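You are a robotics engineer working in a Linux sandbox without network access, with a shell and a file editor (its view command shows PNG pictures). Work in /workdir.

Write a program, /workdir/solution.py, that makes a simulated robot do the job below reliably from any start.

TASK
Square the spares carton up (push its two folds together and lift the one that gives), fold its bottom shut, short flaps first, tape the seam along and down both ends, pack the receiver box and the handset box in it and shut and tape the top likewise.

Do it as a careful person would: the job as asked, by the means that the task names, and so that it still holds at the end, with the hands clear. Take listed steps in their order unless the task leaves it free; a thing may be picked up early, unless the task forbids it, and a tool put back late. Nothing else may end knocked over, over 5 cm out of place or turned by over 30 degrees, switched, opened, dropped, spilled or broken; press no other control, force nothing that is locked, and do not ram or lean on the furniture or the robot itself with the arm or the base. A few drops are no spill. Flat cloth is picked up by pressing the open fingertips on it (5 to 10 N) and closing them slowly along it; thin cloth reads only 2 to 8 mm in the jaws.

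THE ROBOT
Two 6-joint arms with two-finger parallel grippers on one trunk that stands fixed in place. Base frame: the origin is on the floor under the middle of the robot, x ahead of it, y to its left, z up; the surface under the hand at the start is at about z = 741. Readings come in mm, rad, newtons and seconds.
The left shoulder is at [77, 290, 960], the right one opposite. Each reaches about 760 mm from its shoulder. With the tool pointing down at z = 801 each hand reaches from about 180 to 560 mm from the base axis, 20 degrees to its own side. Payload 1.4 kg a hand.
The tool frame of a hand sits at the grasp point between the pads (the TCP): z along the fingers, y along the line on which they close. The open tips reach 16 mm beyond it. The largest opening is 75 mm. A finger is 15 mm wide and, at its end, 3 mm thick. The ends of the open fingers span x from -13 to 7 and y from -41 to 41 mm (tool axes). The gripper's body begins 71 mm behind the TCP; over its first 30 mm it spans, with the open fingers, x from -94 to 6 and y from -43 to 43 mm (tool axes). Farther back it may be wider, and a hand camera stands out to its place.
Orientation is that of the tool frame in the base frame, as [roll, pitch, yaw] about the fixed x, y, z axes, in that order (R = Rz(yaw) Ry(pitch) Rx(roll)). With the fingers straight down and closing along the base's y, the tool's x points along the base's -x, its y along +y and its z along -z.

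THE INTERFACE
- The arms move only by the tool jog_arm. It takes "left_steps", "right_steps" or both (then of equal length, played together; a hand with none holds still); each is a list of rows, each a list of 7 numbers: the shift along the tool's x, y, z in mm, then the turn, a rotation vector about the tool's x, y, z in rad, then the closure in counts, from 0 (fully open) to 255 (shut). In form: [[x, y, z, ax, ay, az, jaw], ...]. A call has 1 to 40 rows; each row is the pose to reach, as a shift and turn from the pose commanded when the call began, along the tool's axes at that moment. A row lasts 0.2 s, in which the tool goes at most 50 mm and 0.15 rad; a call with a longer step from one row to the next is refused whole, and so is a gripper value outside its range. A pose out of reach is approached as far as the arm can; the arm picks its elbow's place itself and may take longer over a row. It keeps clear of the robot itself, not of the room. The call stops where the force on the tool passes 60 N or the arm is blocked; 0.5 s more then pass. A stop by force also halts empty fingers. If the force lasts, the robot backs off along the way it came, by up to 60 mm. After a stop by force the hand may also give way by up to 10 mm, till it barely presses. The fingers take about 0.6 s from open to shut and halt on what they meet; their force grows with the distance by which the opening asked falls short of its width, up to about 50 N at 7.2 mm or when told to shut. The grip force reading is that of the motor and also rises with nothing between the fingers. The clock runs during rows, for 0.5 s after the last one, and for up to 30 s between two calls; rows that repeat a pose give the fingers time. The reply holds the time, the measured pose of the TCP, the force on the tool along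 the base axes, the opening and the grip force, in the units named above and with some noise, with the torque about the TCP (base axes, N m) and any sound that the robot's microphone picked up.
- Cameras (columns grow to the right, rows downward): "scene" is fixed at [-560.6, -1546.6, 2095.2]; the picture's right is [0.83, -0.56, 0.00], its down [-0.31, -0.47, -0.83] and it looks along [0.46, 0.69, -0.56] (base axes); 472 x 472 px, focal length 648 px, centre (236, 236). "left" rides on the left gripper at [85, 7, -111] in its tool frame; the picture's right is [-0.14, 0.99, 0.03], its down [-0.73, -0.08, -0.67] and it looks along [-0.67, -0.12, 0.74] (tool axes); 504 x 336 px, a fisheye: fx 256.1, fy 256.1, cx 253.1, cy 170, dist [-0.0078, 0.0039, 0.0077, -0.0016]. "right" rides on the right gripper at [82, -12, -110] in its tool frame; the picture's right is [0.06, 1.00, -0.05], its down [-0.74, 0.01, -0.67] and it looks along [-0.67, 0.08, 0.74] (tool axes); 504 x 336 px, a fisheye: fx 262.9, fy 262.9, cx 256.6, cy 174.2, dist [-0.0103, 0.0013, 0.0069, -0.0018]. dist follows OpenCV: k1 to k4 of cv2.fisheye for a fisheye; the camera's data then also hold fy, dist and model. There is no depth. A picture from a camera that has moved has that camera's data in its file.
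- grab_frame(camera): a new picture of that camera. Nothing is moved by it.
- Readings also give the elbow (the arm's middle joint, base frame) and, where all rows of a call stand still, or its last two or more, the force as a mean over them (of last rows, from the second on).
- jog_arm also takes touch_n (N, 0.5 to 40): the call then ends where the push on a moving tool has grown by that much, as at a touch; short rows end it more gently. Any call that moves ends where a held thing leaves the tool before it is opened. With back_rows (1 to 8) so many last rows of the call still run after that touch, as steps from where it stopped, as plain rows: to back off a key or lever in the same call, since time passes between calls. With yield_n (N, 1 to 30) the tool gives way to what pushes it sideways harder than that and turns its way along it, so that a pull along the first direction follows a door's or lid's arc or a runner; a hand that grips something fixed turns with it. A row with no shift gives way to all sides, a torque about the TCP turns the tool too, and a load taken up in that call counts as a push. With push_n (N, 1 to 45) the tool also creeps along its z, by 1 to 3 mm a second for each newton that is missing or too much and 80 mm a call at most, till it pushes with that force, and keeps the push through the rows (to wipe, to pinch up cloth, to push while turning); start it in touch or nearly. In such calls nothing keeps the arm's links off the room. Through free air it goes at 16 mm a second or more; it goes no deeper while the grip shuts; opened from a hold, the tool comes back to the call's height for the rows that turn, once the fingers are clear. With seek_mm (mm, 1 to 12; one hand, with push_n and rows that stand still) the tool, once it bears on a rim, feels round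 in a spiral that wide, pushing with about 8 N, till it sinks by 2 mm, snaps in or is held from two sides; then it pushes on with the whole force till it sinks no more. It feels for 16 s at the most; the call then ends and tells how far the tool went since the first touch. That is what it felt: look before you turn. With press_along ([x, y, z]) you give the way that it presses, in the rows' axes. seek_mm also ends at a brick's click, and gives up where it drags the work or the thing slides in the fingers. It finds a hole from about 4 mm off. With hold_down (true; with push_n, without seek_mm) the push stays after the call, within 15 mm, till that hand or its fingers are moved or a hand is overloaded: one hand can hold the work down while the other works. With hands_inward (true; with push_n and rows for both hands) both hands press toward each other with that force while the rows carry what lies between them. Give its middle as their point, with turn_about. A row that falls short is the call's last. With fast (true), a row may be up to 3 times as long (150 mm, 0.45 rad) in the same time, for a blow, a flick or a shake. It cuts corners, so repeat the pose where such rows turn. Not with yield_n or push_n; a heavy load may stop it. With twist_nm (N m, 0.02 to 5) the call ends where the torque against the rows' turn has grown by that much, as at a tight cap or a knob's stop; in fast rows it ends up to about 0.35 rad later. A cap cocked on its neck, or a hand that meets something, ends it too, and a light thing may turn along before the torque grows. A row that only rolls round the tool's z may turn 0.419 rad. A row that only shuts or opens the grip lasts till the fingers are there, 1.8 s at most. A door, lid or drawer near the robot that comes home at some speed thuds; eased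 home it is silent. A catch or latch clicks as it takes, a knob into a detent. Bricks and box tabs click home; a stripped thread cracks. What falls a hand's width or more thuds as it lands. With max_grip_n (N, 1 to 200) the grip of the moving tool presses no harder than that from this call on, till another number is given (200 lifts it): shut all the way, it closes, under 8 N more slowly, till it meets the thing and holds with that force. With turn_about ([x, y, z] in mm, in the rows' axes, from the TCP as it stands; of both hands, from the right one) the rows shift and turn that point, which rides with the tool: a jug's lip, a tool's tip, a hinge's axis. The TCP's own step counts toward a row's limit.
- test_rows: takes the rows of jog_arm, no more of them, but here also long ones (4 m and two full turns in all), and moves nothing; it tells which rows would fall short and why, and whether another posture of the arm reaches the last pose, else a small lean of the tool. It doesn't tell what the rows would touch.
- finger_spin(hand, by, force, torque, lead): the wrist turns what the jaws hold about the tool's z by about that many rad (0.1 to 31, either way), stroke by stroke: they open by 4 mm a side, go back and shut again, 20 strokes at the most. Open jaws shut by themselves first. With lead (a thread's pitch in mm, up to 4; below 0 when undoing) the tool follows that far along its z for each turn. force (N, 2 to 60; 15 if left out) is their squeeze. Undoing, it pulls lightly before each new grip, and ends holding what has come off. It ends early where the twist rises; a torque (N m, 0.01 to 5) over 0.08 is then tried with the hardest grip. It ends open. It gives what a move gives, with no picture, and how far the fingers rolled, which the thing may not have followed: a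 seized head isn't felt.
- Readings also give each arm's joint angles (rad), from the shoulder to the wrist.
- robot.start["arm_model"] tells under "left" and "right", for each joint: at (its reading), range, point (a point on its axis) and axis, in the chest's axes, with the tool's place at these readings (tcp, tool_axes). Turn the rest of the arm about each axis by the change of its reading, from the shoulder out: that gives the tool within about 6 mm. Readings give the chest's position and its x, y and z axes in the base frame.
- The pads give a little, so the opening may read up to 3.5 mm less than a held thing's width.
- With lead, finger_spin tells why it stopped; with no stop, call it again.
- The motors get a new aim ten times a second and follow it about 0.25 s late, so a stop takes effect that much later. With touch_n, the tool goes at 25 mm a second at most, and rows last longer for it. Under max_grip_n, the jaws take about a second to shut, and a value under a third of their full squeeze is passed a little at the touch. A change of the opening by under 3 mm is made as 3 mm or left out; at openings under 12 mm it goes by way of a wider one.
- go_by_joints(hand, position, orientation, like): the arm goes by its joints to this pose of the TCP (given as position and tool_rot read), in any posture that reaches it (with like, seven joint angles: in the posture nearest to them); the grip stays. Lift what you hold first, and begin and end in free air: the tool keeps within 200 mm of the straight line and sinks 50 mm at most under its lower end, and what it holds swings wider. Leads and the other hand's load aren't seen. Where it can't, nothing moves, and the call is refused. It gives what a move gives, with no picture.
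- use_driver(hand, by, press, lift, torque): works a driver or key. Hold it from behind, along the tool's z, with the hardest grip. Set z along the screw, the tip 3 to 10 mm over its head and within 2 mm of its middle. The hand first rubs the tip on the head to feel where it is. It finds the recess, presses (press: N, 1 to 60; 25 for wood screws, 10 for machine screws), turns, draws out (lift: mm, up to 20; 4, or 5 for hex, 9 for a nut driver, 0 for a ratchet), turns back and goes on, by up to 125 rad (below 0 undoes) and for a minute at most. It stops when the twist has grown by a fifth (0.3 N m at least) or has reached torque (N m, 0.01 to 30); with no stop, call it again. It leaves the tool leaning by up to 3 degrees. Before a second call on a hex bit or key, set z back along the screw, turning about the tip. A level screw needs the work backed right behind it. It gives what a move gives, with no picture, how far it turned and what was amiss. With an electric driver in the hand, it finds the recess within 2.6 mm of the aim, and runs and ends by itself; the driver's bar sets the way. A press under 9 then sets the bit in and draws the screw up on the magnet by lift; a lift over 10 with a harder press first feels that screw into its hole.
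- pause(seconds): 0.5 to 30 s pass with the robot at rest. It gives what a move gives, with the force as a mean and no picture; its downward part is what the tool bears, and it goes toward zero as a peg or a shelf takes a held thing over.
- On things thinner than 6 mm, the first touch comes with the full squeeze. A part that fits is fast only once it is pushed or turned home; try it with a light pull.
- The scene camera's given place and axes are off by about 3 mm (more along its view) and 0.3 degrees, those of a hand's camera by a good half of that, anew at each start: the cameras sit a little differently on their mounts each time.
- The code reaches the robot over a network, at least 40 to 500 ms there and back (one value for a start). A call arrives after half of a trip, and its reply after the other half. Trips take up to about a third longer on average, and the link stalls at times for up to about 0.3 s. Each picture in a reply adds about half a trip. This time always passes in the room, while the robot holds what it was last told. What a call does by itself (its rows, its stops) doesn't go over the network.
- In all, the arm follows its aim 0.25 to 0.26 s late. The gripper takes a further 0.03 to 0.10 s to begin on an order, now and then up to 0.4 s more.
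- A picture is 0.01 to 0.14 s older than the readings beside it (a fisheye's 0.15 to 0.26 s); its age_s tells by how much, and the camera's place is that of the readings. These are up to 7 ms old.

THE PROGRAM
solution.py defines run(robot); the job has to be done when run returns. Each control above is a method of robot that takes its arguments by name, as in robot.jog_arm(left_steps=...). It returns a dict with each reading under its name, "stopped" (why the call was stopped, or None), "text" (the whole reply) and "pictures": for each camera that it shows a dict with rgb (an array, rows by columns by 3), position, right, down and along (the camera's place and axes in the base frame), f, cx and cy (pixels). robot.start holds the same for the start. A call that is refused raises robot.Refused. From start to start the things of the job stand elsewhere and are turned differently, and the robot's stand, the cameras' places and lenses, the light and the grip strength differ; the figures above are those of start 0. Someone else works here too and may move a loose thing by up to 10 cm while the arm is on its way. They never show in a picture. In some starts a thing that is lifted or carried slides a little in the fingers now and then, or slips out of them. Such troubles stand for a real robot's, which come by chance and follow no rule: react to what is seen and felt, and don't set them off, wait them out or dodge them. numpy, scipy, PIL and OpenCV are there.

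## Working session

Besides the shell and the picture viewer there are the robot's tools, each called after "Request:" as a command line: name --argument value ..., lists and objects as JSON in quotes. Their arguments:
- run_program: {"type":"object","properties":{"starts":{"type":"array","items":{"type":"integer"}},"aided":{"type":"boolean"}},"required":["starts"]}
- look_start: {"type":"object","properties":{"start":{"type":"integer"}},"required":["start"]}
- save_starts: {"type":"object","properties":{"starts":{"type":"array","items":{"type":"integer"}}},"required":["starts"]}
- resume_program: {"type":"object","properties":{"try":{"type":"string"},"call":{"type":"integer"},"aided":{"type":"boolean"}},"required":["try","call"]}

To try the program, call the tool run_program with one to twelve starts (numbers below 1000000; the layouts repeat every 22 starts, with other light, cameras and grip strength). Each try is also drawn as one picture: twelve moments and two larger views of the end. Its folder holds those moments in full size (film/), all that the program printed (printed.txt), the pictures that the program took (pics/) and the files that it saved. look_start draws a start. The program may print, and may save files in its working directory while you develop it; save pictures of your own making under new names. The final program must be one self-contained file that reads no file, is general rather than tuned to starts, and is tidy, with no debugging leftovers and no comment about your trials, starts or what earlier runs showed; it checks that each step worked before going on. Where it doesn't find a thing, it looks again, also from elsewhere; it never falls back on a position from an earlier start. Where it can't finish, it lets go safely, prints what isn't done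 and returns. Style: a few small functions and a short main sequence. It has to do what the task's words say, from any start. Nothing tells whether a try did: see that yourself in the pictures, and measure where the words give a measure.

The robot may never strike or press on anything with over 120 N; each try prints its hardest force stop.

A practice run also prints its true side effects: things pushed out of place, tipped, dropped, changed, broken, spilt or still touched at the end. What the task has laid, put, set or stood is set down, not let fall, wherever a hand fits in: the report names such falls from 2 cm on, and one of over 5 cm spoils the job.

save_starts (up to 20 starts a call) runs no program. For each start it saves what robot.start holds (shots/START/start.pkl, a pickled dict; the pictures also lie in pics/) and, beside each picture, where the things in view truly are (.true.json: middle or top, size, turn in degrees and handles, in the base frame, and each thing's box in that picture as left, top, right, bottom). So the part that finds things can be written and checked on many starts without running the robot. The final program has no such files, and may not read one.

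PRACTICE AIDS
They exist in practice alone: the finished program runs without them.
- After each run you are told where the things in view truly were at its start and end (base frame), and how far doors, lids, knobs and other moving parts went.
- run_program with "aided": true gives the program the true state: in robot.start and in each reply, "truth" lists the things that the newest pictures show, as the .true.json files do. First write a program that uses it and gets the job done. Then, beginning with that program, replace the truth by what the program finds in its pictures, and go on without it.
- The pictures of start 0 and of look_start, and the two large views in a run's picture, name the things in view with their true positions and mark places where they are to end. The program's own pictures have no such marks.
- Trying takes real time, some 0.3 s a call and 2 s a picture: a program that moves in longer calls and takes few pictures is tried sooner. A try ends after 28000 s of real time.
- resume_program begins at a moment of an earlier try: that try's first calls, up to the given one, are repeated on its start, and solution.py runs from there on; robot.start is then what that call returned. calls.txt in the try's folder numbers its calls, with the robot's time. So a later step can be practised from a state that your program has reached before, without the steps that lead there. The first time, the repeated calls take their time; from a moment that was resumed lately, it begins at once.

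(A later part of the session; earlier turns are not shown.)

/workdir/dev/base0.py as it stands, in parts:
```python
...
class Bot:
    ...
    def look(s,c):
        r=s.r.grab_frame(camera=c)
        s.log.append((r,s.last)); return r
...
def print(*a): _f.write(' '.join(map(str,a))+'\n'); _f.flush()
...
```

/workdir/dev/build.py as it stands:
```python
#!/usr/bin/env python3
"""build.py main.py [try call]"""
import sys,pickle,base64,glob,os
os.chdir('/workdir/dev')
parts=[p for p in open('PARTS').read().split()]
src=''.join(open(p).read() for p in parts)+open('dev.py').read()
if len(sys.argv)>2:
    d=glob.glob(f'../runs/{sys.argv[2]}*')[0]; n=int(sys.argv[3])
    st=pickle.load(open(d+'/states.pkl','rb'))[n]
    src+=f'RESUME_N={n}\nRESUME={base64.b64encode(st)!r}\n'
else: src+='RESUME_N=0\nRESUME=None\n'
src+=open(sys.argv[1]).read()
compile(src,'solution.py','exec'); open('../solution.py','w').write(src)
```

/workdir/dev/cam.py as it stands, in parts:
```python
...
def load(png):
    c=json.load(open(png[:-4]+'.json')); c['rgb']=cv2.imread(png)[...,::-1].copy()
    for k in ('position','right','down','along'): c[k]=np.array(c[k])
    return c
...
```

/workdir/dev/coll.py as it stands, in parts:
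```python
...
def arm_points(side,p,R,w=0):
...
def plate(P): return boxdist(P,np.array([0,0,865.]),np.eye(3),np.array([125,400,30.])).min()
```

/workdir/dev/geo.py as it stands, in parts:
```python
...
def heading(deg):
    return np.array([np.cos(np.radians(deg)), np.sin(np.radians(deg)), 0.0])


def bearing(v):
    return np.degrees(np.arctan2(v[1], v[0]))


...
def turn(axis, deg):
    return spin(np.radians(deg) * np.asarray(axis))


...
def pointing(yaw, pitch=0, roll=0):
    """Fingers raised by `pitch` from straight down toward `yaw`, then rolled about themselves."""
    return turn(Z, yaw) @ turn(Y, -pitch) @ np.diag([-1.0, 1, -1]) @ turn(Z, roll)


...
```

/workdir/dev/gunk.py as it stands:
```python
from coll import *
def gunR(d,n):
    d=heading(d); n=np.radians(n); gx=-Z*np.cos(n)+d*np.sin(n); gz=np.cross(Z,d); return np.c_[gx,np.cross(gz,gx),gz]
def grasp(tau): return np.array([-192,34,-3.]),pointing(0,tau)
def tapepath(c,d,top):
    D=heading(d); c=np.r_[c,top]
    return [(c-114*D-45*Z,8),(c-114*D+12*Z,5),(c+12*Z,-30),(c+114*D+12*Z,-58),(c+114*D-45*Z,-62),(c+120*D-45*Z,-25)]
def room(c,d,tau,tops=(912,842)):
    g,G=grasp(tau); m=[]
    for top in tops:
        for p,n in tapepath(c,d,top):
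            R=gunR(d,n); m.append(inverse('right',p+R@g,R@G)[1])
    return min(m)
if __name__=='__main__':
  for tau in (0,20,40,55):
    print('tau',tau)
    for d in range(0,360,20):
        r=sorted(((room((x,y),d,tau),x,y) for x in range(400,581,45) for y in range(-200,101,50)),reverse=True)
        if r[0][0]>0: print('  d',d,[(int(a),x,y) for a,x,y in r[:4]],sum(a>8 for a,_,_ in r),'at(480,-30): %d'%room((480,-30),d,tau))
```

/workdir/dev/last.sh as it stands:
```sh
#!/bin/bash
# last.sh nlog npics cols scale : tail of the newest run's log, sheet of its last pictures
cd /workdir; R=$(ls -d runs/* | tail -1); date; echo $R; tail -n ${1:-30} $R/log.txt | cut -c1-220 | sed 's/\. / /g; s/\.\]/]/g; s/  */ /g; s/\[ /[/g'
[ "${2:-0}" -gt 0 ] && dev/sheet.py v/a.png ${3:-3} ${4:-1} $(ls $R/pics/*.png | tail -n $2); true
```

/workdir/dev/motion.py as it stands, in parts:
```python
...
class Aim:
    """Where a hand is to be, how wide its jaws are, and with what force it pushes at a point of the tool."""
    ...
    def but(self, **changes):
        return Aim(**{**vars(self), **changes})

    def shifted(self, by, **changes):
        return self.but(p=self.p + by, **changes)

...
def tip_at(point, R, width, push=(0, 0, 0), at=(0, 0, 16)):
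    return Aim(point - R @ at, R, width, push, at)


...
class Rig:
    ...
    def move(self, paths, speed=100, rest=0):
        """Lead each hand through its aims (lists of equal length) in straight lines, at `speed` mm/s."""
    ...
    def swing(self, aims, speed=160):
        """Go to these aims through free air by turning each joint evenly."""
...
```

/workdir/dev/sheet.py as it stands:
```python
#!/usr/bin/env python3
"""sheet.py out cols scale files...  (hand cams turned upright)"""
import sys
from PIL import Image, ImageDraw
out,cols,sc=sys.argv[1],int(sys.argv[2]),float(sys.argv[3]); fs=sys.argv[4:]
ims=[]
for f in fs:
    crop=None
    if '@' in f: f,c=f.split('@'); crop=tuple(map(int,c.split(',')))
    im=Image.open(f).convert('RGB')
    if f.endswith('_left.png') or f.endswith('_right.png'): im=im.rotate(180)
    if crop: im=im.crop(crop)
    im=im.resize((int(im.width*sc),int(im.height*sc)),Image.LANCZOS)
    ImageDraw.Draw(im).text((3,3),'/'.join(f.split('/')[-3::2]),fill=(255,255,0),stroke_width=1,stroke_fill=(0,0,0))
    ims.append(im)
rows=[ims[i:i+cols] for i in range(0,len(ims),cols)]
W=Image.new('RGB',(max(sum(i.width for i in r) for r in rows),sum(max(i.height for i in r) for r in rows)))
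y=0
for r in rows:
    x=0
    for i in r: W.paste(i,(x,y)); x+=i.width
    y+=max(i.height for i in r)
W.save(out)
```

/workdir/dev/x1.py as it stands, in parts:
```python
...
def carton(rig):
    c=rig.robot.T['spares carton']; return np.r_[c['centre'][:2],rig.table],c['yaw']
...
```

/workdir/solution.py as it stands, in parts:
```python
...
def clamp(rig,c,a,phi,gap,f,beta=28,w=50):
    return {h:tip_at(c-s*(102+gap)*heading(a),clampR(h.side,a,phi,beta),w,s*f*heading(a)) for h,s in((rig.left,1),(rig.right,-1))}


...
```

View /workdir/runs/010_start19/film.png

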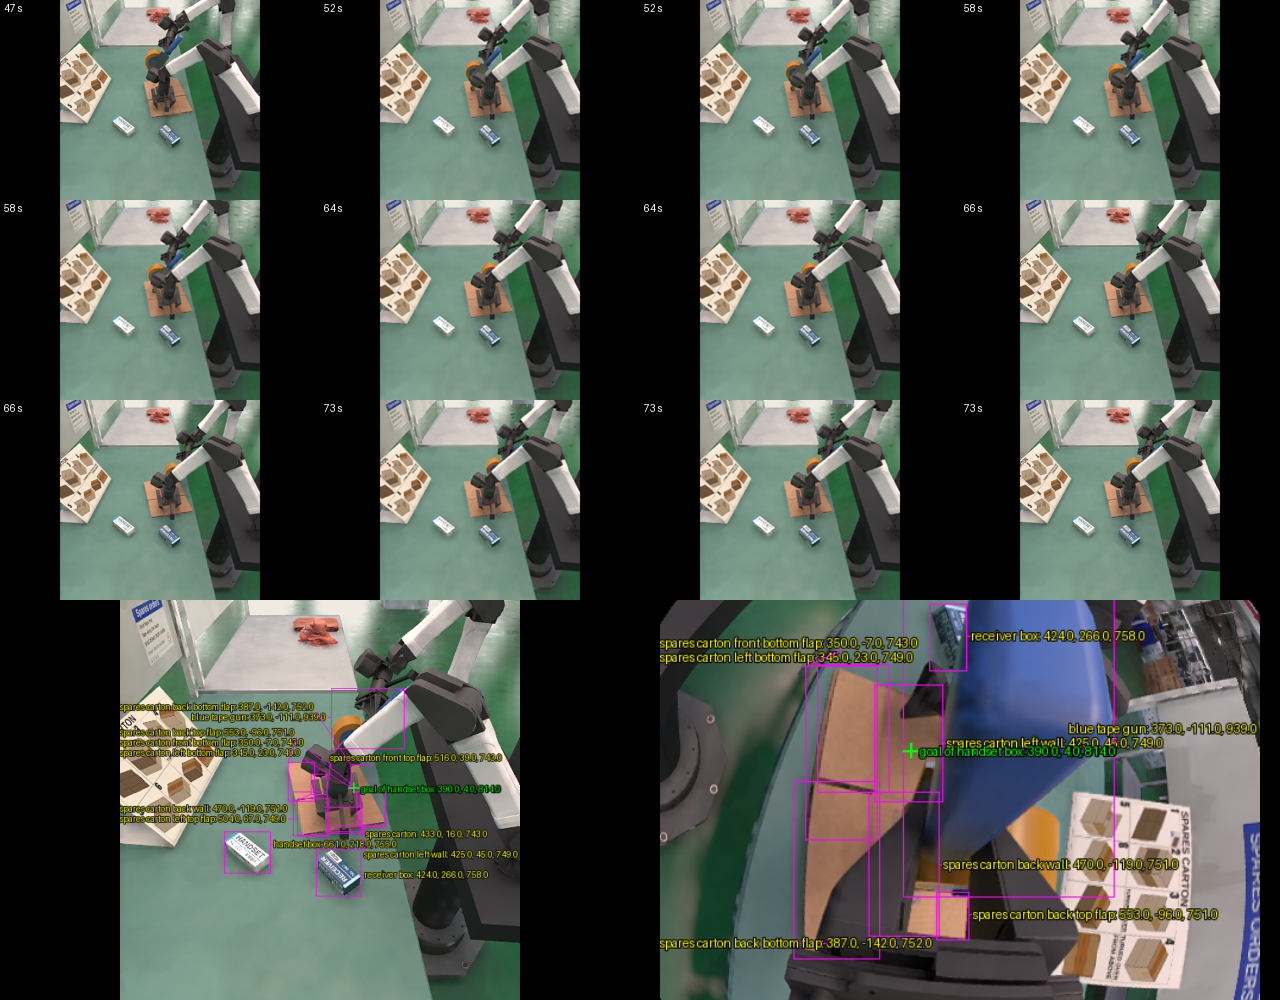

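```bash
cd /workdir/dev && sed -i 's/pointing(0,tau)/pointing(180,-tau)/; s/for tau in (0,20,40,55)/for tau in (-20,0,15,30)/' gunk.py && python3 gunk.py
```

```text
tau -20
  d 120 [(11, 580, 100), (8, 580, 50), (6, 580, 0), (4, 535, 100)] 2 at(480,-30): -11
  d 140 [(10, 580, 100), (6, 535, 100), (4, 580, 50), (2, 490, 100)] 1 at(480,-30): -14
tau 0
  d 60 [(1, 445, -200), (-3, 400, -200), (-8, 400, -150), (-27, 490, -200)] 0 at(480,-30): -150
  d 80 [(23, 535, -200), (17, 490, -200), (16, 490, -150), (15, 580, -200)] 6 at(480,-30): -74
  d 100 [(31, 580, -150), (31, 580, -100), (28, 580, -200), (27, 535, -150)] 21 at(480,-30): 23
  d 120 [(39, 580, 0), (36, 535, 50), (35, 535, 0), (31, 490, 50)] 27 at(480,-30): 26
  d 140 [(30, 535, 100), (28, 490, 100), (27, 445, 100), (26, 400, 100)] 15 at(480,-30): 7
  d 160 [(8, 490, 100), (7, 445, 100), (7, 400, 100), (0, 490, 50)] 1 at(480,-30): -13
tau 15
  d 80 [(9, 445, -200), (6, 400, -200), (4, 490, -200), (-26, 535, -200)] 1 at(480,-30): -164
  d 100 [(32, 580, -200), (29, 580, -150), (28, 535, -200), (25, 535, -150)] 14 at(480,-30): -40
  d 120 [(42, 580, -100), (40, 580, -50), (37, 535, -100), (35, 535, -50)] 27 at(480,-30): 29
  d 140 [(40, 490, 50), (38, 445, 50), (38, 445, 100), (33, 490, 100)] 23 at(480,-30): 28
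  d 160 [(26, 400, 100), (20, 400, 50), (14, 400, 0), (13, 445, 50)] 6 at(480,-30): -20
tau 30
  d 100 [(18, 535, -200), (15, 490, -200), (13, 445, -200), (11, 400, -200)] 4 at(480,-30): -138
  d 120 [(25, 535, -100), (25, 490, -200), (23, 535, -50), (23, 535, -150)] 16 at(480,-30): 12
  d 140 [(27, 445, -100), (27, 445, -50), (26, 445, 0), (24, 445, 50)] 13 at(480,-30): -1
```

```bash
cd /workdir/dev
cat > t1.py <<'E'
from coll import *
for a0,c0 in ((-91,(458,-64)),(-75,(480,-60))):
  res=[]
  for side in ('right','left'):
   for hd in range(-70,71,10):
    for roll in(90,-90):
      for off in (0,):
        R0=pointing(hd,90,roll); m=[];Q=[]
        for t,z in((12,72),(22,140),(45,155),(68,150),(90,121)):
            k=max(0,t-12)/78; a=a0+k*(-75-a0); c=np.array(c0)+k*(np.array([470,-60])-c0)
            M=turn(Z,a+90)@turn(Y,t); p=np.r_[c,735+z]+(M if t>12 else turn(Z,a+90))@[-80,off,70]
            P,q,room=arm_points(side,p,M@R0,50); m.append((room,P[:,2].min()-735,plate(P)));Q.append(q.round())
        res.append((np.min(m,0)[0],side,hd,roll,np.array(m)[:,0].round(),np.min(m,0)[1:].round(),Q[0],Q[-1]))
  for r in sorted(res,key=lambda r:-r[0])[:5]: print(*r[1:])
  print()
E
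python3 t1.py
```

```text
left -40 90 [10. 47. 62. 48.  6.] [102.  20.] [-60.  39.  48. -78.  18.  79.] [-31.  62. -64.  61. -27.  37.]
left -50 90 [ 5. 43. 61. 61. 37.] [100.  29.] [-55.  40.  51. -83.   3.  80.] [-29.  48. -33.  36. -34.  34.]
left -60 90 [ 0. 39. 61. 58. 48.] [98. 43.] [-50.  41.  52. -88. -12.  81.] [-27.  42. -16.  16. -40.  29.]
left -70 90 [-2. 33. 56. 49. 42.] [96. 57.] [-44.  43.  52. -90. -27.  81.] [-25.  39.  -4.  -6. -46.  22.]
left -20 -90 [ 12.   8.  -6. -14. -17.] [104.  30.] [ -55.   38.   51.  -76.   33. -102.] [ -29.   62.  -64.   77.  -14. -135.]

left -50 90 [15. 48. 66. 61. 37.] [100.  37.] [-60.  44.  38. -73.  24.  77.] [-29.  48. -33.  36. -34.  34.]
left -60 90 [ 8. 40. 64. 62. 48.] [98. 45.] [-56.  44.  42. -80.  11.  78.] [-27.  42. -16.  16. -40.  29.]
left -40 90 [23. 52. 68. 48.  6.] [102.  35.] [-63.  44.  32. -65.  37.  75.] [-31.  62. -64.  61. -27.  37.]
left -70 90 [ 3. 33. 59. 54. 42.] [96. 53.] [-52.  45.  44. -85.  -4.  79.] [-25.  39.  -4.  -6. -46.  22.]
left -30 -90 [ 13.   4. -10. -16. -18.] [100.  45.] [ -56.   42.   42.  -70.   40. -105.] [ -27.   50.  -35.   54.  -22. -136.]
```

```bash
cd /workdir && cat >> dev/x1.py <<'E'
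def standup(rig,to,a1,hd=-52):
    L=rig.left; o,a0=carton(rig); R0=pointing(hd,90,90); g=np.array([-84,0,71.]); o1=np.r_[to,rig.table]
    def at(t,z,w=0):
        k=max(0,t-10)/80; M=turn(Z,a0+k*(a1-a0)+90)@turn(Y,t); return Aim(o+k*(o1-o)+z*Z+M@g,M@R0,w)
    first=at(10,72,50).but(p=at(0,72).p)
    rig.swing({L:first.shifted(-75*heading(a0+90-20)+60*Z)})
    rig.move({L:[first.shifted(-75*heading(a0+90-20)),first]})
    rig.robot.grab_frame(camera='scene')
    rig.move({L:first.but(width=0)},rest=4)
    for t,z in((15,115),(30,140),(60,155),(90,140)): rig.move({L:at(t,z)})
    rig.robot.grab_frame(camera='scene')
    rig.move({L:at(90,120)},40)
    rig.move({L:at(90,120,50)},rest=3)
    rig.move({L:L.aim.shifted(70*Z+50*Y)})
E
cat > dev/m.py <<'E'
def main(rig):
    L,Rh=rig.left,rig.right; look=lambda c='scene':rig.robot.grab_frame(camera=c)
    look()
    rig.swing({Rh:Aim([400,-330,950],pointing(30,20),75),L:L.aim.shifted(100*Z)})
    standup(rig,(470,-60),-75)
    look();look('right')
E
dev/build.py m.py 017 43
```

```text
(no output)
```

Request:
resume_program --try "017_start18" --call 43 --aided true

```text
start 18: the program ran to its end; ended at 92 s after 3 calls; force stops 0; side effects: sp handset on the floor; sp handset was dropped, not set down; picture: runs/026_start18/film.png
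truly, at the start (base frame, mm): spares carton middle [400.0, -87.0, 737.0], turned -86.0 degrees; receiver box middle [541.0, 118.0, 754.0], turned 78.0 degrees; spares carton inside top [355.0, -90.0, 808.0], turned -86.0 degrees; handset box middle [370.0, 162.0, 751.0], turned 178.0 degrees; spares carton back wall middle [408.0, -227.0, 745.0], turned to 178.0 degrees (shut 90.0, open 0.0); spares carton back bottom flap middle [322.0, -232.0, 745.0], turned to 0.0 degrees (shut 90.0, open 0.0); spares carton front bottom flap middle [314.0, -93.0, 737.0], turned to 0.0 degrees (shut 90.0, open 0.0); spares carton left wall middle [398.0, -57.0, 743.0], turned to 2.0 degrees (shut 90.0, open 0.0); spares carton left bottom flap middle [316.0, -62.0, 743.0], turned to 0.0 degrees (shut 90.0, open 0.0); spares carton back top flap middle [494.0, -222.0, 745.0], turned to 0.0 degrees (shut 90.0, open 0.0); spares carton front top flap middle [486.0, -82.0, 737.0], turned to 0.0 degrees (shut 90.0, open 0.0); spares carton left top flap middle [480.0, -52.0, 743.0], turned to 0.0 degrees (shut 90.0, open 0.0); carton leaflet middle [798.0, -151.0, 868.0], turned -107.0 degrees
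truly, at the end (base frame, mm): spares carton middle [444.0, -118.0, 737.0], turned -81.0 degrees; receiver box middle [420.0, 471.0, 754.0], turned 1.0 degrees; spares carton left bottom flap middle [349.0, -47.0, 807.0], turned to 0.0 degrees (shut 90.0, open 0.0); spares carton back bottom flap middle [364.0, -164.0, 877.0], turned to 0.0 degrees (shut 90.0, open 0.0); spares carton right bottom flap middle [382.0, -248.0, 806.0], turned to -0.0 degrees (shut 90.0, open 0.0); spares carton left wall middle [430.0, -34.0, 807.0], turned to 76.7 degrees (shut 90.0, open 0.0); spares carton right wall middle [463.0, -235.0, 806.0], turned to 76.7 degrees (shut 90.0, open 0.0); spares carton back wall middle [449.0, -150.0, 877.0], turned to 103.3 degrees (shut 90.0, open 0.0); spares carton front bottom flap middle [359.0, -132.0, 737.0], turned to 0.4 degrees (shut 90.0, open 0.0); spares carton right top flap middle [545.0, -221.0, 806.0], turned to -0.0 degrees (shut 90.0, open 0.0); spares carton left top flap middle [512.0, -21.0, 807.0], turned to 1.4 degrees (shut 90.0, open 0.0); spares carton back top flap middle [535.0, -136.0, 877.0], turned to -1.2 degrees (shut 90.0, open 0.0); spares carton front top flap middle [529.0, -104.0, 737.0], turned to 0.5 degrees (shut 90.0, open 0.0); blue tape gun middle [558.0, -539.0, 764.0], turned 61.0 degrees; carton leaflet middle [798.0, -151.0, 868.0], turned -107.0 degrees
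truly, parts that move: spares carton back wall turns from 90 (shut) to 0 (open) degrees: 178 at the start, 92.4 to 178 on the way, 103.3 at the end; spares carton back bottom flap turns from 90 (shut) to 0 (open) degrees: 0 at the start, 0 to 0 on the way, 0 at the end; spares carton front bottom flap turns from 90 (shut) to 0 (open) degrees: 0 at the start, 0 to 0.4 on the way, 0.4 at the end; spares carton left wall turns from 90 (shut) to 0 (open) degrees: 2 at the start, 2 to 87.6 on the way, 76.7 at the end; spares carton left bottom flap turns from 90 (shut) to 0 (open) degrees: 0 at the start, 0 to 0 on the way, 0 at the end; spares carton back top flap turns from 90 (shut) to 0 (open) degrees: 0 at the start, -1.2 to 0 on the way, -1.2 at the end; spares carton front top flap turns from 90 (shut) to 0 (open) degrees: 0 at the start, 0 to 0.5 on the way, 0.5 at the end; spares carton left top flap turns from 90 (shut) to 0 (open) degrees: 0 at the start, 0 to 1.4 on the way, 1.4 at the end
^^^^
  File "solution.py", line 266, in standup
    rig.move({L:[first.shifted(-75*heading(a0+90-20)),first]})
    ~~~~~~~~^^^^^^^^^^^^^^^^^^^^^^^^^^^^^^^^^^^^^^^^^^^^^^^^^^
  File "solution.py", line 195, in move
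    (p0, R0), (p1, R1) = hand.command(way[leg - 1]), hand.command(way[leg])
                                                     ~~~~~~~~~~~~^^^^^^^^^^
  File "solution.py", line 159, in command
    raise Trouble(f"the {self.side} hand cannot reach {aim.p.round()} {joints.round()}")
<run_path>.Trouble: the left hand cannot reach [304. -36. 878.] [ -64.   40.   66. -100.   11.   81.]
```

```bash
cd /workdir && dev/last.sh 60 4 4 .8
```

```text
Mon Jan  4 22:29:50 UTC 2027
runs/026_start18
#44 grab scene
 lW=88 rW=88 spa[458, -64, 737]y-91t0
#45 jog_ 86.5 L [472 160 850] e [-1.3 0.3 -2.3] [0 1 0] w0 F [1 0 -1] R [405 -327 935] e [0.3 -0.8 -0.4] [-0 0 -0] w75 F [2 0 1]
#46 jog_ 92.2 L [313 -48 936] e [-0.3 0.4 -1.2] [0 0 0] w50 F [2 -3 -4]
 lW=77 rW=77 spa[444, -118, 737]y-81t0
Traceback (most recent call last):
 File "solution.py", line 328, in run
 main(rig)
 ~~~~^^^^^
 File "solution.py", line 339, in main
 standup(rig,(470,-60),-75)
 ~~~~~~~^^^^^^^^^^^^^^^^^^^
 File "solution.py", line 266, in standup
 rig.move({L:[first.shifted(-75*heading(a0+90-20)),first]})
 ~~~~~~~~^^^^^^^^^^^^^^^^^^^^^^^^^^^^^^^^^^^^^^^^^^^^^^^^^^
 File "solution.py", line 195, in move
 (p0, R0), (p1, R1) = hand.command(way[leg - 1]), hand.command(way[leg])
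 ~~~~~~~~~~~~^^^^^^^^^^
 File "solution.py", line 159, in command
 raise Trouble(f"the {self.side} hand cannot reach {aim.p.round()} {joints.round()}")
<run_path>.Trouble: the left hand cannot reach [304 -36 878] [-64 40 66 -100 11 81]
```

View /workdir/v/a.png

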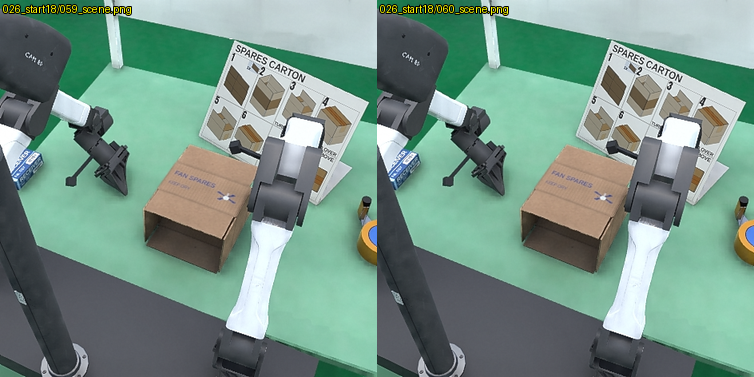

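```bash
cd /workdir && cat > dev/m.py <<'E'
def main(rig):
    L,Rh=rig.left,rig.right; look=lambda c='scene':rig.robot.grab_frame(camera=c)
    look(); o=np.array([520,-110,735.]); a=-80
    rig.move(clamp(rig,o+100*Z,a,108,0,7),80); rig.move(clamp(rig,o+72*Z,a,108,0,7),80)
    rig.move(clamp(rig,o+72*Z,a,108,0,0),80); rig.move(clamp(rig,o+72*Z,a,108,50,0),80)
    rig.swing({Rh:Aim([400,-370,950],pointing(30,20),75),L:L.aim.shifted(80*Z+50*Y)})
    rig.swing({L:Aim([360,40,960],pointing(-50,80,90),50)})
    standup(rig,(470,-60),-75)
    look();look('right')
E
cat > dev/dry.py <<'E'
"""dry.py [run call]: run solution.py on a fake robot to catch unreachable poses"""
import sys,pickle,glob,os,numpy as np
sys.path.insert(0,'/workdir/dev'); os.makedirs('/tmp/dry',exist_ok=True); os.chdir('/tmp/dry')
d=glob.glob(f'/workdir/runs/{sys.argv[1]}*')[0]; n=int(sys.argv[2]); T={}; last=None
for k,name,r,p in pickle.load(open(d+'/rec.pkl','rb')):
    if k<=n:
        T.update({t['name']:t for t in r.get('truth',[])})
        if 'left_position' in r: last=r
for a in sys.argv[3:]: exec(a)
last=dict(last,truth=list(T.values()),text='',stopped=None)
class Fake:
    start=last; Refused=RuntimeError
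    def __getattr__(s,n): return lambda **k:last
g={'__name__':'sol'}; exec(compile(open('/workdir/solution.py').read(),'/workdir/solution.py','exec'),g); g['run'](Fake())
E
dev/build.py m.py 021 53; python3 dev/dry.py 021 53 "T['spares carton'].update(centre=[520,-110,737],yaw=-80)" | tail -n 5
```

```text
(no output)
```

Request:
resume_program --try "021_start18" --call 53 --aided true

```text
start 18: the program ran to its end; ended at 133 s after 21 calls; force stops 0; side effects: sp handset on the floor; sp handset was dropped, not set down; handset box was let fall 73 cm into its place; picture: runs/027_start18/film.png
truly, at the start (base frame, mm): spares carton middle [400.0, -87.0, 737.0], turned -86.0 degrees; receiver box middle [541.0, 118.0, 754.0], turned 78.0 degrees; spares carton inside top [355.0, -90.0, 808.0], turned -86.0 degrees; handset box middle [370.0, 162.0, 751.0], turned 178.0 degrees; spares carton back wall middle [408.0, -227.0, 745.0], turned to 178.0 degrees (shut 90.0, open 0.0); spares carton back bottom flap middle [322.0, -232.0, 745.0], turned to 0.0 degrees (shut 90.0, open 0.0); spares carton front bottom flap middle [314.0, -93.0, 737.0], turned to 0.0 degrees (shut 90.0, open 0.0); spares carton left wall middle [398.0, -57.0, 743.0], turned to 2.0 degrees (shut 90.0, open 0.0); spares carton left bottom flap middle [316.0, -62.0, 743.0], turned to 0.0 degrees (shut 90.0, open 0.0); spares carton back top flap middle [494.0, -222.0, 745.0], turned to 0.0 degrees (shut 90.0, open 0.0); spares carton front top flap middle [486.0, -82.0, 737.0], turned to 0.0 degrees (shut 90.0, open 0.0); spares carton left top flap middle [480.0, -52.0, 743.0], turned to 0.0 degrees (shut 90.0, open 0.0); carton leaflet middle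 [798.0, -151.0, 868.0], turned -107.0 degrees
truly, at the end (base frame, mm): spares carton middle [404.0, -80.0, 856.0], turned -74.0 degrees; receiver box middle [420.0, 471.0, 754.0], turned 1.0 degrees; spares carton back bottom flap middle [545.0, -52.0, 943.0], turned to 1.1 degrees (shut 90.0, open 0.0); spares carton left bottom flap middle [447.0, 32.0, 939.0], turned to 0.0 degrees (shut 90.0, open 0.0); spares carton back wall middle [545.0, -52.0, 856.0], turned to 95.2 degrees (shut 90.0, open 0.0); spares carton front bottom flap middle [405.0, -80.0, 943.0], turned to 0.4 degrees (shut 90.0, open 0.0); spares carton left wall middle [447.0, 32.0, 856.0], turned to 84.8 degrees (shut 90.0, open 0.0); spares carton right bottom flap middle [503.0, -164.0, 939.0], turned to -0.0 degrees (shut 90.0, open 0.0); spares carton right wall middle [503.0, -164.0, 856.0], turned to 84.8 degrees (shut 90.0, open 0.0); spares carton back top flap middle [545.0, -52.0, 770.0], turned to -0.2 degrees (shut 90.0, open 0.0); spares carton left top flap middle [447.0, 31.0, 774.0], turned to 1.3 degrees (shut 90.0, open 0.0); spares carton front top flap middle [405.0, -79.0, 770.0], turned to 1.4 degrees (shut 90.0, open 0.0); spares carton right top flap middle [503.0, -164.0, 774.0], turned to 0.0 degrees (shut 90.0, open 0.0); blue tape gun middle [559.0, -539.0, 764.0], turned 61.0 degrees; carton leaflet middle [798.0, -151.0, 868.0], turned -107.0 degrees
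truly, parts that move: spares carton back wall turns from 90 (shut) to 0 (open) degrees: 178 at the start, 89.9 to 178 on the way, 95.2 at the end; spares carton back bottom flap turns from 90 (shut) to 0 (open) degrees: 0 at the start, -6.4 to 1.7 on the way, 1.1 at the end; spares carton front bottom flap turns from 90 (shut) to 0 (open) degrees: 0 at the start, 0 to 0.4 on the way, 0.4 at the end; spares carton left wall turns from 90 (shut) to 0 (open) degrees: 2 at the start, 2 to 90.1 on the way, 84.8 at the end; spares carton left bottom flap turns from 90 (shut) to 0 (open) degrees: 0 at the start, 0 to 0 on the way, 0 at the end; spares carton back top flap turns from 90 (shut) to 0 (open) degrees: 0 at the start, -1.2 to 0 on the way, -0.2 at the end; spares carton front top flap turns from 90 (shut) to 0 (open) degrees: 0 at the start, 0 to 1.5 on the way, 1.4 at the end; spares carton left top flap turns from 90 (shut) to 0 (open) degrees: 0 at the start, 0 to 1.4 on the way, 1.3 at the end
```

```bash
cd /workdir && dev/last.sh 60 4 4 .8
```

```text
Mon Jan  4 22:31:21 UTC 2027
runs/027_start18
#54 grab scene
 lW=90 rW=90 spa[462, -8, 821]y-91t11
#55 jog_ 97.7 L [502 -10 835] e [-1.6 0.1 -4.1] [0 1 -0] w50 F [-1 8 2] R [538 -210 835] e [1 -0.4 -0.6] [-0 0 -0] w50 F [-3 -2 2]
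 lW=88 rW=88 spa[518, -112, 760]y-81t2
#56 jog_ 98.7 L [502 -10 807] e [-0 -1 3.3] [-0 -0 -0] w50 F [-4 8 5] R [538 -210 807] e [2.4 -1.6 1.5] [-0 -1 -0] w50 F [-1 -6 2]
 lW=90 rW=90 spa[521, -113, 737]y-81t0
#57 jog_ 99.8 L [502 -10 807] e [2.2 0.3 3.1] [-0 -1 0] w50 F [0 0 1] R [538 -210 807] e [3.8 -4.2 1.7] [-0 -1 -0] w50 F [-3 2 2]
 lW=90 rW=90 spa[522, -113, 737]y-81t0
#58 jog_ 101.4 L [494 40 807] e [-1.2 0.7 -2.5] [0 1 0] w50 F [1 -1 -4] R [546 -260 807] e [2 -0.5 -0.4] [-0 -1 0] w50 F [4 -4 -1] TEXT the right forearm leant on something, up to 4 N
 lW=88 rW=88 spa[522, -113, 737]y-81t0
#59 jog_ 106.2 L [494 90 887] e [-1.1 0.6 -2.8] [0 0 -0] w50 F [1 -1 -3] R [405 -367 935] e [-3.5 0.8 -1.5] [0 1 0] w75 F [3 -2 2]
#60 jog_ 113.0 L [370 28 957] e [-0.5 1.3 -2.3] [0 0 0] w50 F [2 1 0]
#61 jog_ 114.9 L [377 -123 936] e [0.4 0.7 -1.8] [0 0 0] w50 F [-1 4 2]
#62 jog_ 117.2 L [451 -137 876] e [0.9 0.7 1.6] [-0 -0 -0] w50 F [-3 3 3]
 lW=87 rW=87 spa[523, -113, 737]y-82t0
#63 grab scene
#64 jog_ 119.9 L [451 -137 876] e [2.7 -1.7 10.8] [-1 -2 -0] w3 F [-2 2 1]
 bB=-6 lW=85 rW=85 spa[521, -113, 738]y-82t1
#65 jog_ 121.3 L [468 -131 938] e [-1.1 2.4 -9.6] [1 1 -0] w3 F [-1 0 -3]
 lW=85 rW=85 spa[497, -105, 768]y-82t15
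#66 jog_ 122.8 L [483 -117 974] e [-0.9 1.8 -11.4] [1 1 0] w3 F [-1 1 -3]
 lW=85 rW=85 spa[470, -98, 797]y-80t30
#67 jog_ 124.9 L [516 -87 990] e [-2.2 3.5 -8.3] [1 1 0] w3 F [-4 4 -2]
 lW=85 rW=85 spa[426, -85, 840]y-77t59
#68 jog_ 127.0 L [542 -54 949] e [-1 2.9 -4.4] [1 0 0] w3 F [-9 3 -3]
 lW=85 rW=85 spa[399, -74, 862]y-74t88
#69 grab scene
 lW=85 rW=85 spa[400, -74, 862]y-74t88
#70 jog_ 128.4 L [542 -54 929] e [5.1 0.4 7.1] [-0 -1 0] w3 F [5 -3 6]
 lW=85 rW=85 spa[404, -79, 858]y-74t90
#71 jog_ 130.3 L [542 -54 929] e [3.9 -0.6 6.7] [-1 -1 0] w50 F [1 -1 3]
 lW=85 rW=85 spa[404, -80, 856]y-74t90
#72 jog_ 132.0 L [542 -4 999] e [0.2 0.8 -5.6] [0 0 0] w50 F [-1 -0 -2]
#73 grab scene
#74 grab right
```

View /workdir/v/a.png

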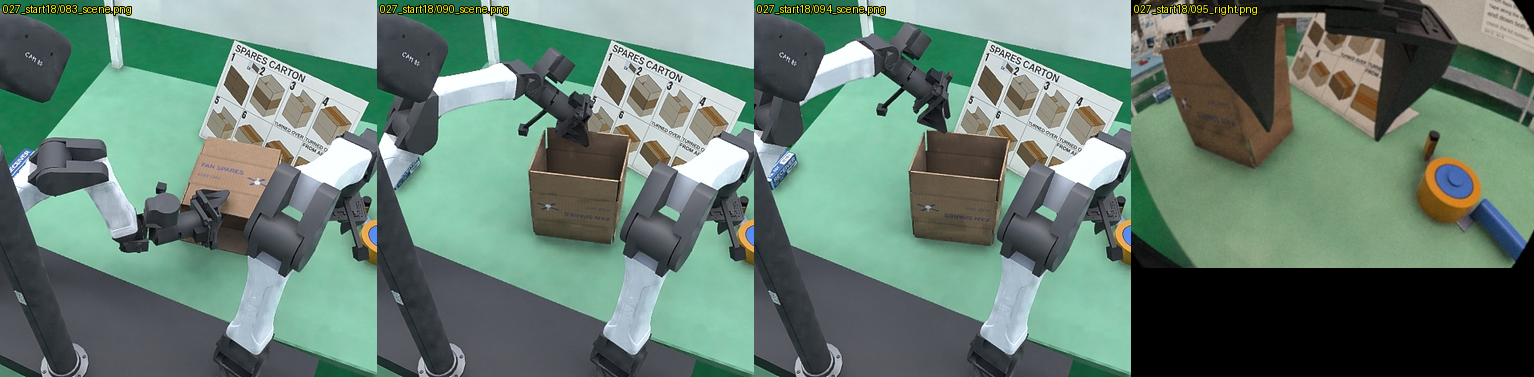

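```bash
cd /workdir
cat > dev/m.py <<'E'
def main(rig):
    L,Rh=rig.left,rig.right; look=lambda c='scene':rig.robot.grab_frame(camera=c)
    look(); c=np.array([475,-66,904.]); a=-74; u=heading(a)
    def at(deg,r=50,gap=0,p=35):
        t=np.radians(deg); o={}
        for h,s in((L,1),(Rh,-1)):
            i=s*u; along=Z*np.cos(t)+i*np.sin(t); out=Z*np.sin(t)-i*np.cos(t)
            o[h]=tip_at(c-102*i+r*along+(6+gap)*out,pointing(bearing(i),p),40)
        return o
    rig.move({L:L.aim.shifted(120*Y+20*Z)})
    rig.swing(at(0,gap=40))
    for d in (30,60,90,110,135):
        rig.move({h:[at(x)[h] for x in np.linspace(0,d,5)] for h in(L,Rh)},60,rest=2)
        if d in(90,135): look()
        rig.move({h:[at(x)[h] for x in np.linspace(d,-5,5)] for h in(L,Rh)},80,rest=2)
    look()
E
dev/build.py m.py 027 72; python3 dev/dry.py 027 72 | tail -n 5
```

```text
                                                     ~~~~~~~~~~~~^^^^^^^^^^
  File "/workdir/solution.py", line 159, in command
    raise Trouble(f"the {self.side} hand cannot reach {aim.p.round()} {joints.round()}")
sol.Trouble: the right hand cannot reach [ 502. -281.  975.] [ -2.  45. -48.  93.  27. -84.]
```

Request:
resume_program --try "027_start18" --call 72 --aided true

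```text
start 18: the program ran to its end; ended at 134 s after 2 calls; force stops 0; side effects: sp handset on the floor; sp handset was dropped, not set down; handset box was let fall 73 cm into its place; picture: runs/028_start18/film.png
truly, at the start (base frame, mm): spares carton middle [400.0, -87.0, 737.0], turned -86.0 degrees; receiver box middle [541.0, 118.0, 754.0], turned 78.0 degrees; spares carton inside top [355.0, -90.0, 808.0], turned -86.0 degrees; handset box middle [370.0, 162.0, 751.0], turned 178.0 degrees; spares carton back wall middle [408.0, -227.0, 745.0], turned to 178.0 degrees (shut 90.0, open 0.0); spares carton back bottom flap middle [322.0, -232.0, 745.0], turned to 0.0 degrees (shut 90.0, open 0.0); spares carton front bottom flap middle [314.0, -93.0, 737.0], turned to 0.0 degrees (shut 90.0, open 0.0); spares carton left wall middle [398.0, -57.0, 743.0], turned to 2.0 degrees (shut 90.0, open 0.0); spares carton left bottom flap middle [316.0, -62.0, 743.0], turned to 0.0 degrees (shut 90.0, open 0.0); spares carton back top flap middle [494.0, -222.0, 745.0], turned to 0.0 degrees (shut 90.0, open 0.0); spares carton front top flap middle [486.0, -82.0, 737.0], turned to 0.0 degrees (shut 90.0, open 0.0); spares carton left top flap middle [480.0, -52.0, 743.0], turned to 0.0 degrees (shut 90.0, open 0.0); carton leaflet middle [798.0, -151.0, 868.0], turned -107.0 degrees
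truly, at the end (base frame, mm): spares carton middle [404.0, -80.0, 856.0], turned -74.0 degrees; receiver box middle [420.0, 471.0, 754.0], turned 1.0 degrees; spares carton left bottom flap middle [447.0, 32.0, 939.0], turned to 0.0 degrees (shut 90.0, open 0.0); spares carton back bottom flap middle [545.0, -52.0, 943.0], turned to 1.1 degrees (shut 90.0, open 0.0); spares carton left wall middle [447.0, 32.0, 856.0], turned to 84.8 degrees (shut 90.0, open 0.0); spares carton right bottom flap middle [503.0, -164.0, 939.0], turned to -0.0 degrees (shut 90.0, open 0.0); spares carton back wall middle [545.0, -52.0, 856.0], turned to 95.2 degrees (shut 90.0, open 0.0); spares carton right wall middle [503.0, -164.0, 856.0], turned to 84.8 degrees (shut 90.0, open 0.0); spares carton front bottom flap middle [405.0, -80.0, 943.0], turned to 0.4 degrees (shut 90.0, open 0.0); spares carton left top flap middle [447.0, 31.0, 774.0], turned to 1.3 degrees (shut 90.0, open 0.0); spares carton right top flap middle [503.0, -164.0, 774.0], turned to 0.0 degrees (shut 90.0, open 0.0); blue tape gun middle [559.0, -539.0, 764.0], turned 61.0 degrees; spares carton back top flap middle [545.0, -52.0, 770.0], turned to -0.2 degrees (shut 90.0, open 0.0); spares carton front top flap middle [405.0, -79.0, 770.0], turned to 1.4 degrees (shut 90.0, open 0.0); carton leaflet middle [798.0, -151.0, 868.0], turned -107.0 degrees
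truly, parts that move: spares carton back wall turns from 90 (shut) to 0 (open) degrees: 178 at the start, 89.9 to 178 on the way, 95.2 at the end; spares carton back bottom flap turns from 90 (shut) to 0 (open) degrees: 0 at the start, -6.4 to 1.7 on the way, 1.1 at the end; spares carton front bottom flap turns from 90 (shut) to 0 (open) degrees: 0 at the start, 0 to 0.4 on the way, 0.4 at the end; spares carton left wall turns from 90 (shut) to 0 (open) degrees: 2 at the start, 2 to 90.1 on the way, 84.8 at the end; spares carton left bottom flap turns from 90 (shut) to 0 (open) degrees: 0 at the start, 0 to 0 on the way, 0 at the end; spares carton back top flap turns from 90 (shut) to 0 (open) degrees: 0 at the start, -1.2 to 0 on the way, -0.2 at the end; spares carton front top flap turns from 90 (shut) to 0 (open) degrees: 0 at the start, 0 to 1.4 on the way, 1.4 at the end; spares carton left top flap turns from 90 (shut) to 0 (open) degrees: 0 at the start, 0 to 1.4 on the way, 1.3 at the end
py", line 345, in main
    rig.swing(at(0,gap=40))
    ~~~~~~~~~^^^^^^^^^^^^^^
  File "solution.py", line 212, in swing
    self.move(paths, speed)
    ~~~~~~~~~^^^^^^^^^^^^^^
  File "solution.py", line 195, in move
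    (p0, R0), (p1, R1) = hand.command(way[leg - 1]), hand.command(way[leg])
                                                     ~~~~~~~~~~~~^^^^^^^^^^
  File "solution.py", line 159, in command
    raise Trouble(f"the {self.side} hand cannot reach {aim.p.round()} {joints.round()}")
<run_path>.Trouble: the right hand cannot reach [ 502. -281.  975.] [ -2.  45. -48.  93.  27. -84.]
```

```bash
cd /workdir && dev/last.sh 60 3 3 .9
```

```text
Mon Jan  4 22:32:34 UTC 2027
runs/028_start18
#73 grab scene
 lW=85 rW=85 spa[404, -80, 856]y-74t90
#74 jog_ 134.3 L [542 116 1019] e [-0.1 2.1 -4.2] [0 0 0] w50 F [-1 -2 -3]
Traceback (most recent call last):
 File "solution.py", line 328, in run
 main(rig)
 ~~~~^^^^^
 File "solution.py", line 345, in main
 rig.swing(at(0,gap=40))
 ~~~~~~~~~^^^^^^^^^^^^^^
 File "solution.py", line 212, in swing
 self.move(paths, speed)
 ~~~~~~~~~^^^^^^^^^^^^^^
 File "solution.py", line 195, in move
 (p0, R0), (p1, R1) = hand.command(way[leg - 1]), hand.command(way[leg])
 ~~~~~~~~~~~~^^^^^^^^^^
 File "solution.py", line 159, in command
 raise Trouble(f"the {self.side} hand cannot reach {aim.p.round()} {joints.round()}")
<run_path>.Trouble: the right hand cannot reach [502 -281 975] [-2 45 -48 93 27 -84]
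```

View /workdir/v/a.png

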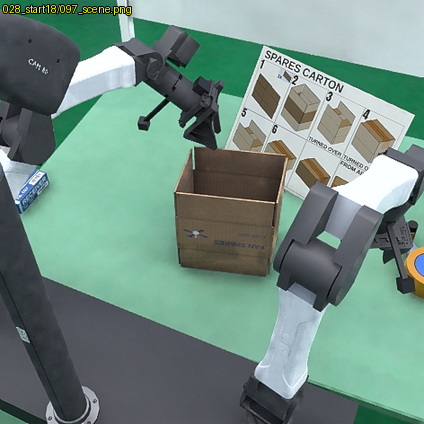

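```bash
cd /workdir && sed -i 's/pointing(bearing(i),p),40)/pointing(a+90-55*s,42),0)/' dev/m.py && dev/build.py m.py 027 72; python3 dev/dry.py 027 72 | tail -n 1
```

```text
(no output)
```

Request:
resume_program --try "027_start18" --call 72 --aided true

```text
start 18: the program ran to its end; ended at 166 s after 16 calls; force stops 0; side effects: sp handset on the floor; sp handset was dropped, not set down; picture: runs/029_start18/film.png
truly, at the start (base frame, mm): spares carton middle [400.0, -87.0, 737.0], turned -86.0 degrees; receiver box middle [541.0, 118.0, 754.0], turned 78.0 degrees; spares carton inside top [355.0, -90.0, 808.0], turned -86.0 degrees; handset box middle [370.0, 162.0, 751.0], turned 178.0 degrees; spares carton back wall middle [408.0, -227.0, 745.0], turned to 178.0 degrees (shut 90.0, open 0.0); spares carton back bottom flap middle [322.0, -232.0, 745.0], turned to 0.0 degrees (shut 90.0, open 0.0); spares carton front bottom flap middle [314.0, -93.0, 737.0], turned to 0.0 degrees (shut 90.0, open 0.0); spares carton left wall middle [398.0, -57.0, 743.0], turned to 2.0 degrees (shut 90.0, open 0.0); spares carton left bottom flap middle [316.0, -62.0, 743.0], turned to 0.0 degrees (shut 90.0, open 0.0); spares carton back top flap middle [494.0, -222.0, 745.0], turned to 0.0 degrees (shut 90.0, open 0.0); spares carton front top flap middle [486.0, -82.0, 737.0], turned to 0.0 degrees (shut 90.0, open 0.0); spares carton left top flap middle [480.0, -52.0, 743.0], turned to 0.0 degrees (shut 90.0, open 0.0); carton leaflet middle [798.0, -151.0, 868.0], turned -107.0 degrees
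truly, at the end (base frame, mm): spares carton middle [463.0, -125.0, 856.0], turned -6.0 degrees; receiver box middle [420.0, 471.0, 754.0], turned 1.0 degrees; spares carton inside top [470.0, -54.0, 901.0], turned -6.0 degrees; spares carton front bottom flap middle [463.0, -125.0, 943.0], turned to 1.3 degrees (shut 90.0, open 0.0); spares carton left bottom flap middle [406.0, -57.0, 939.0], turned to 0.9 degrees (shut 90.0, open 0.0); spares carton back bottom flap middle [550.0, -13.0, 943.0], turned to 0.9 degrees (shut 90.0, open 0.0); spares carton right bottom flap middle [607.0, -80.0, 939.0], turned to 0.6 degrees (shut 90.0, open 0.0); spares carton left wall middle [405.0, -57.0, 856.0], turned to 57.6 degrees (shut 90.0, open 0.0); spares carton back wall middle [550.0, -12.0, 856.0], turned to 122.4 degrees (shut 90.0, open 0.0); spares carton right wall middle [607.0, -81.0, 856.0], turned to 57.6 degrees (shut 90.0, open 0.0); spares carton front top flap middle [463.0, -126.0, 770.0], turned to -0.5 degrees (shut 90.0, open 0.0); spares carton left top flap middle [406.0, -57.0, 774.0], turned to 1.2 degrees (shut 90.0, open 0.0); spares carton back top flap middle [550.0, -13.0, 770.0], turned to 0.7 degrees (shut 90.0, open 0.0); spares carton right top flap middle [607.0, -81.0, 774.0], turned to -0.0 degrees (shut 90.0, open 0.0); carton leaflet middle [798.0, -151.0, 868.0], turned -107.0 degrees; blue tape gun middle [559.0, -539.0, 764.0], turned 61.0 degrees
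truly, parts that move: spares carton back wall turns from 90 (shut) to 0 (open) degrees: 178 at the start, 95.2 to 178 on the way, 122.4 at the end; spares carton back bottom flap turns from 90 (shut) to 0 (open) degrees: 0 at the start, 0 to 1.1 on the way, 0.9 at the end; spares carton front bottom flap turns from 90 (shut) to 0 (open) degrees: 0 at the start, -8.7 to 1.3 on the way, 1.3 at the end; spares carton left wall turns from 90 (shut) to 0 (open) degrees: 2 at the start, 2 to 84.8 on the way, 57.6 at the end; spares carton left bottom flap turns from 90 (shut) to 0 (open) degrees: 0 at the start, 0 to 9.8 on the way, 0.9 at the end; spares carton back top flap turns from 90 (shut) to 0 (open) degrees: 0 at the start, -0.2 to 0.7 on the way, 0.7 at the end; spares carton front top flap turns from 90 (shut) to 0 (open) degrees: 0 at the start, -6.3 to 1.4 on the way, -0.5 at the end; spares carton left top flap turns from 90 (shut) to 0 (open) degrees: 0 at the start, 0 to 1.3 on the way, 1.2 at the end
```

```bash
cd /workdir && dev/last.sh 60 3 3 .9
```

```text
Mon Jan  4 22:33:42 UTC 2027
runs/029_start18
#73 grab scene
 lW=85 rW=85 spa[404, -80, 856]y-74t90
#74 jog_ 134.3 L [542 116 1019] e [-0.1 2.1 -4.2] [0 0 0] w50 F [-1 -2 -3]
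#75 jog_ 137.6 L [434 76 954] e [-0.1 1 -1 ] [-0 0 0] w0 F [2 -2 2] R [516 -208 954] e [-1.5 0.4 -0.1] [-0 0 -0] w0 F [-7 0 -3]
#76 jog_ 140.3 L [452 13 950] e [1.1 13.3 -1.5] [2 0 2] w0 F [-2 2 0] R [498 -145 950] e [9.2 -14.1 -1 ] [-2 -1 -2] w0 F [4 -3 0]
 lB=10 lW=80 rB=8 rW=80 spa[414, -79, 856]y-70t90
#77 jog_ 142.4 L [444 42 953] e [-0.7 1 -1.6] [-0 0 0] w0 F [3 -2 2] R [506 -174 953] e [-2 -0.2 -0.4] [-0 0 0] w0 F [-3 1 -1]
 lW=78 rW=78 spa[415, -79, 856]y-65t90
#78 jog_ 145.3 L [458 -7 934] e [5.5 9 6.5] [1 -1 2] w0 F [-3 4 1] R [492 -125 934] e [18 -8.6 14.1] [-0 -4 -1] w0 F [5 -3 4]
 fB=-2 lB=5 lW=34 rW=34 spa[447, -56, 856]y-51t90
#79 jog_ 147.4 L [444 42 953] e [-0.2 1.2 -0.7] [-0 0 -0] w0 F [2 -2 1] R [506 -174 953] e [-1.1 0.7 0.6] [-0 0 -0] w0 F [-4 2 -2]
 lW=66 rW=66 spa[431, -78, 856]y-50t90
#80 jog_ 150.3 L [461 -16 910] e [6.5 6.3 10.4] [-0 -1 1] w0 F [-1 3 4] R [489 -116 910] e [27.8 2.2 37.1] [3 -7 -1] w0 F [3 -4 11]
 fB=-6 lB=7 lW=22 rW=22 spa[441, -48, 856]y-40t90
#81 grab scene
#82 jog_ 153.4 L [444 42 953] e [-0.6 0.4 -1.2] [-0 0 0] w0 F [2 -2 1] R [506 -174 953] e [-1.7 0.4 0.1] [-0 0 -0] w0 F [-5 2 -1]
 lW=58 rW=58 spa[416, -95, 856]y-36t90
#83 jog_ 156.3 L [460 -15 893] e [6 2.5 9.1] [-0 -2 1] w0 F [1 2 3] R [490 -117 893] e [24.7 12.8 51.7] [6 -7 0] w0 F [2 -2 14]
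 fB=-9 fT=-6 lB=8 lW=22 rB=-5 rW=22 spa[422, -58, 856]y-24t90
#84 jog_ 159.2 L [444 42 953] e [0.9 0.2 -0.7] [0 -0 -0] w0 F [2 -2 0] R [506 -174 953] e [-1 0.2 -0.3] [-0 0 0] w0 F [-3 0 -2]
 lW=58 rW=58 spa[410, -102, 856]y-30t90
#85 jog_ 163.0 L [458 -6 873] e [5.4 -1.2 7.5] [-1 -1 0] w0 F [-0 0 2] R [492 -126 873] e [0.8 4 -1.3] [2 -0 0] w0 F [1 0 1]
 lW=28 rW=28 spa[425, -94, 856]y-6t90
#86 grab scene
#87 jog_ 166.1 L [444 42 953] e [0.8 0.1 -0.3] [-0 0 -0] w0 F [2 -2 0] R [506 -174 953] e [-1 -0 0.1] [-0 0 0] w0 F [-1 2 -0]
 lW=58 rW=58 spa[463, -125, 856]y-6t90
#88 grab scene
```

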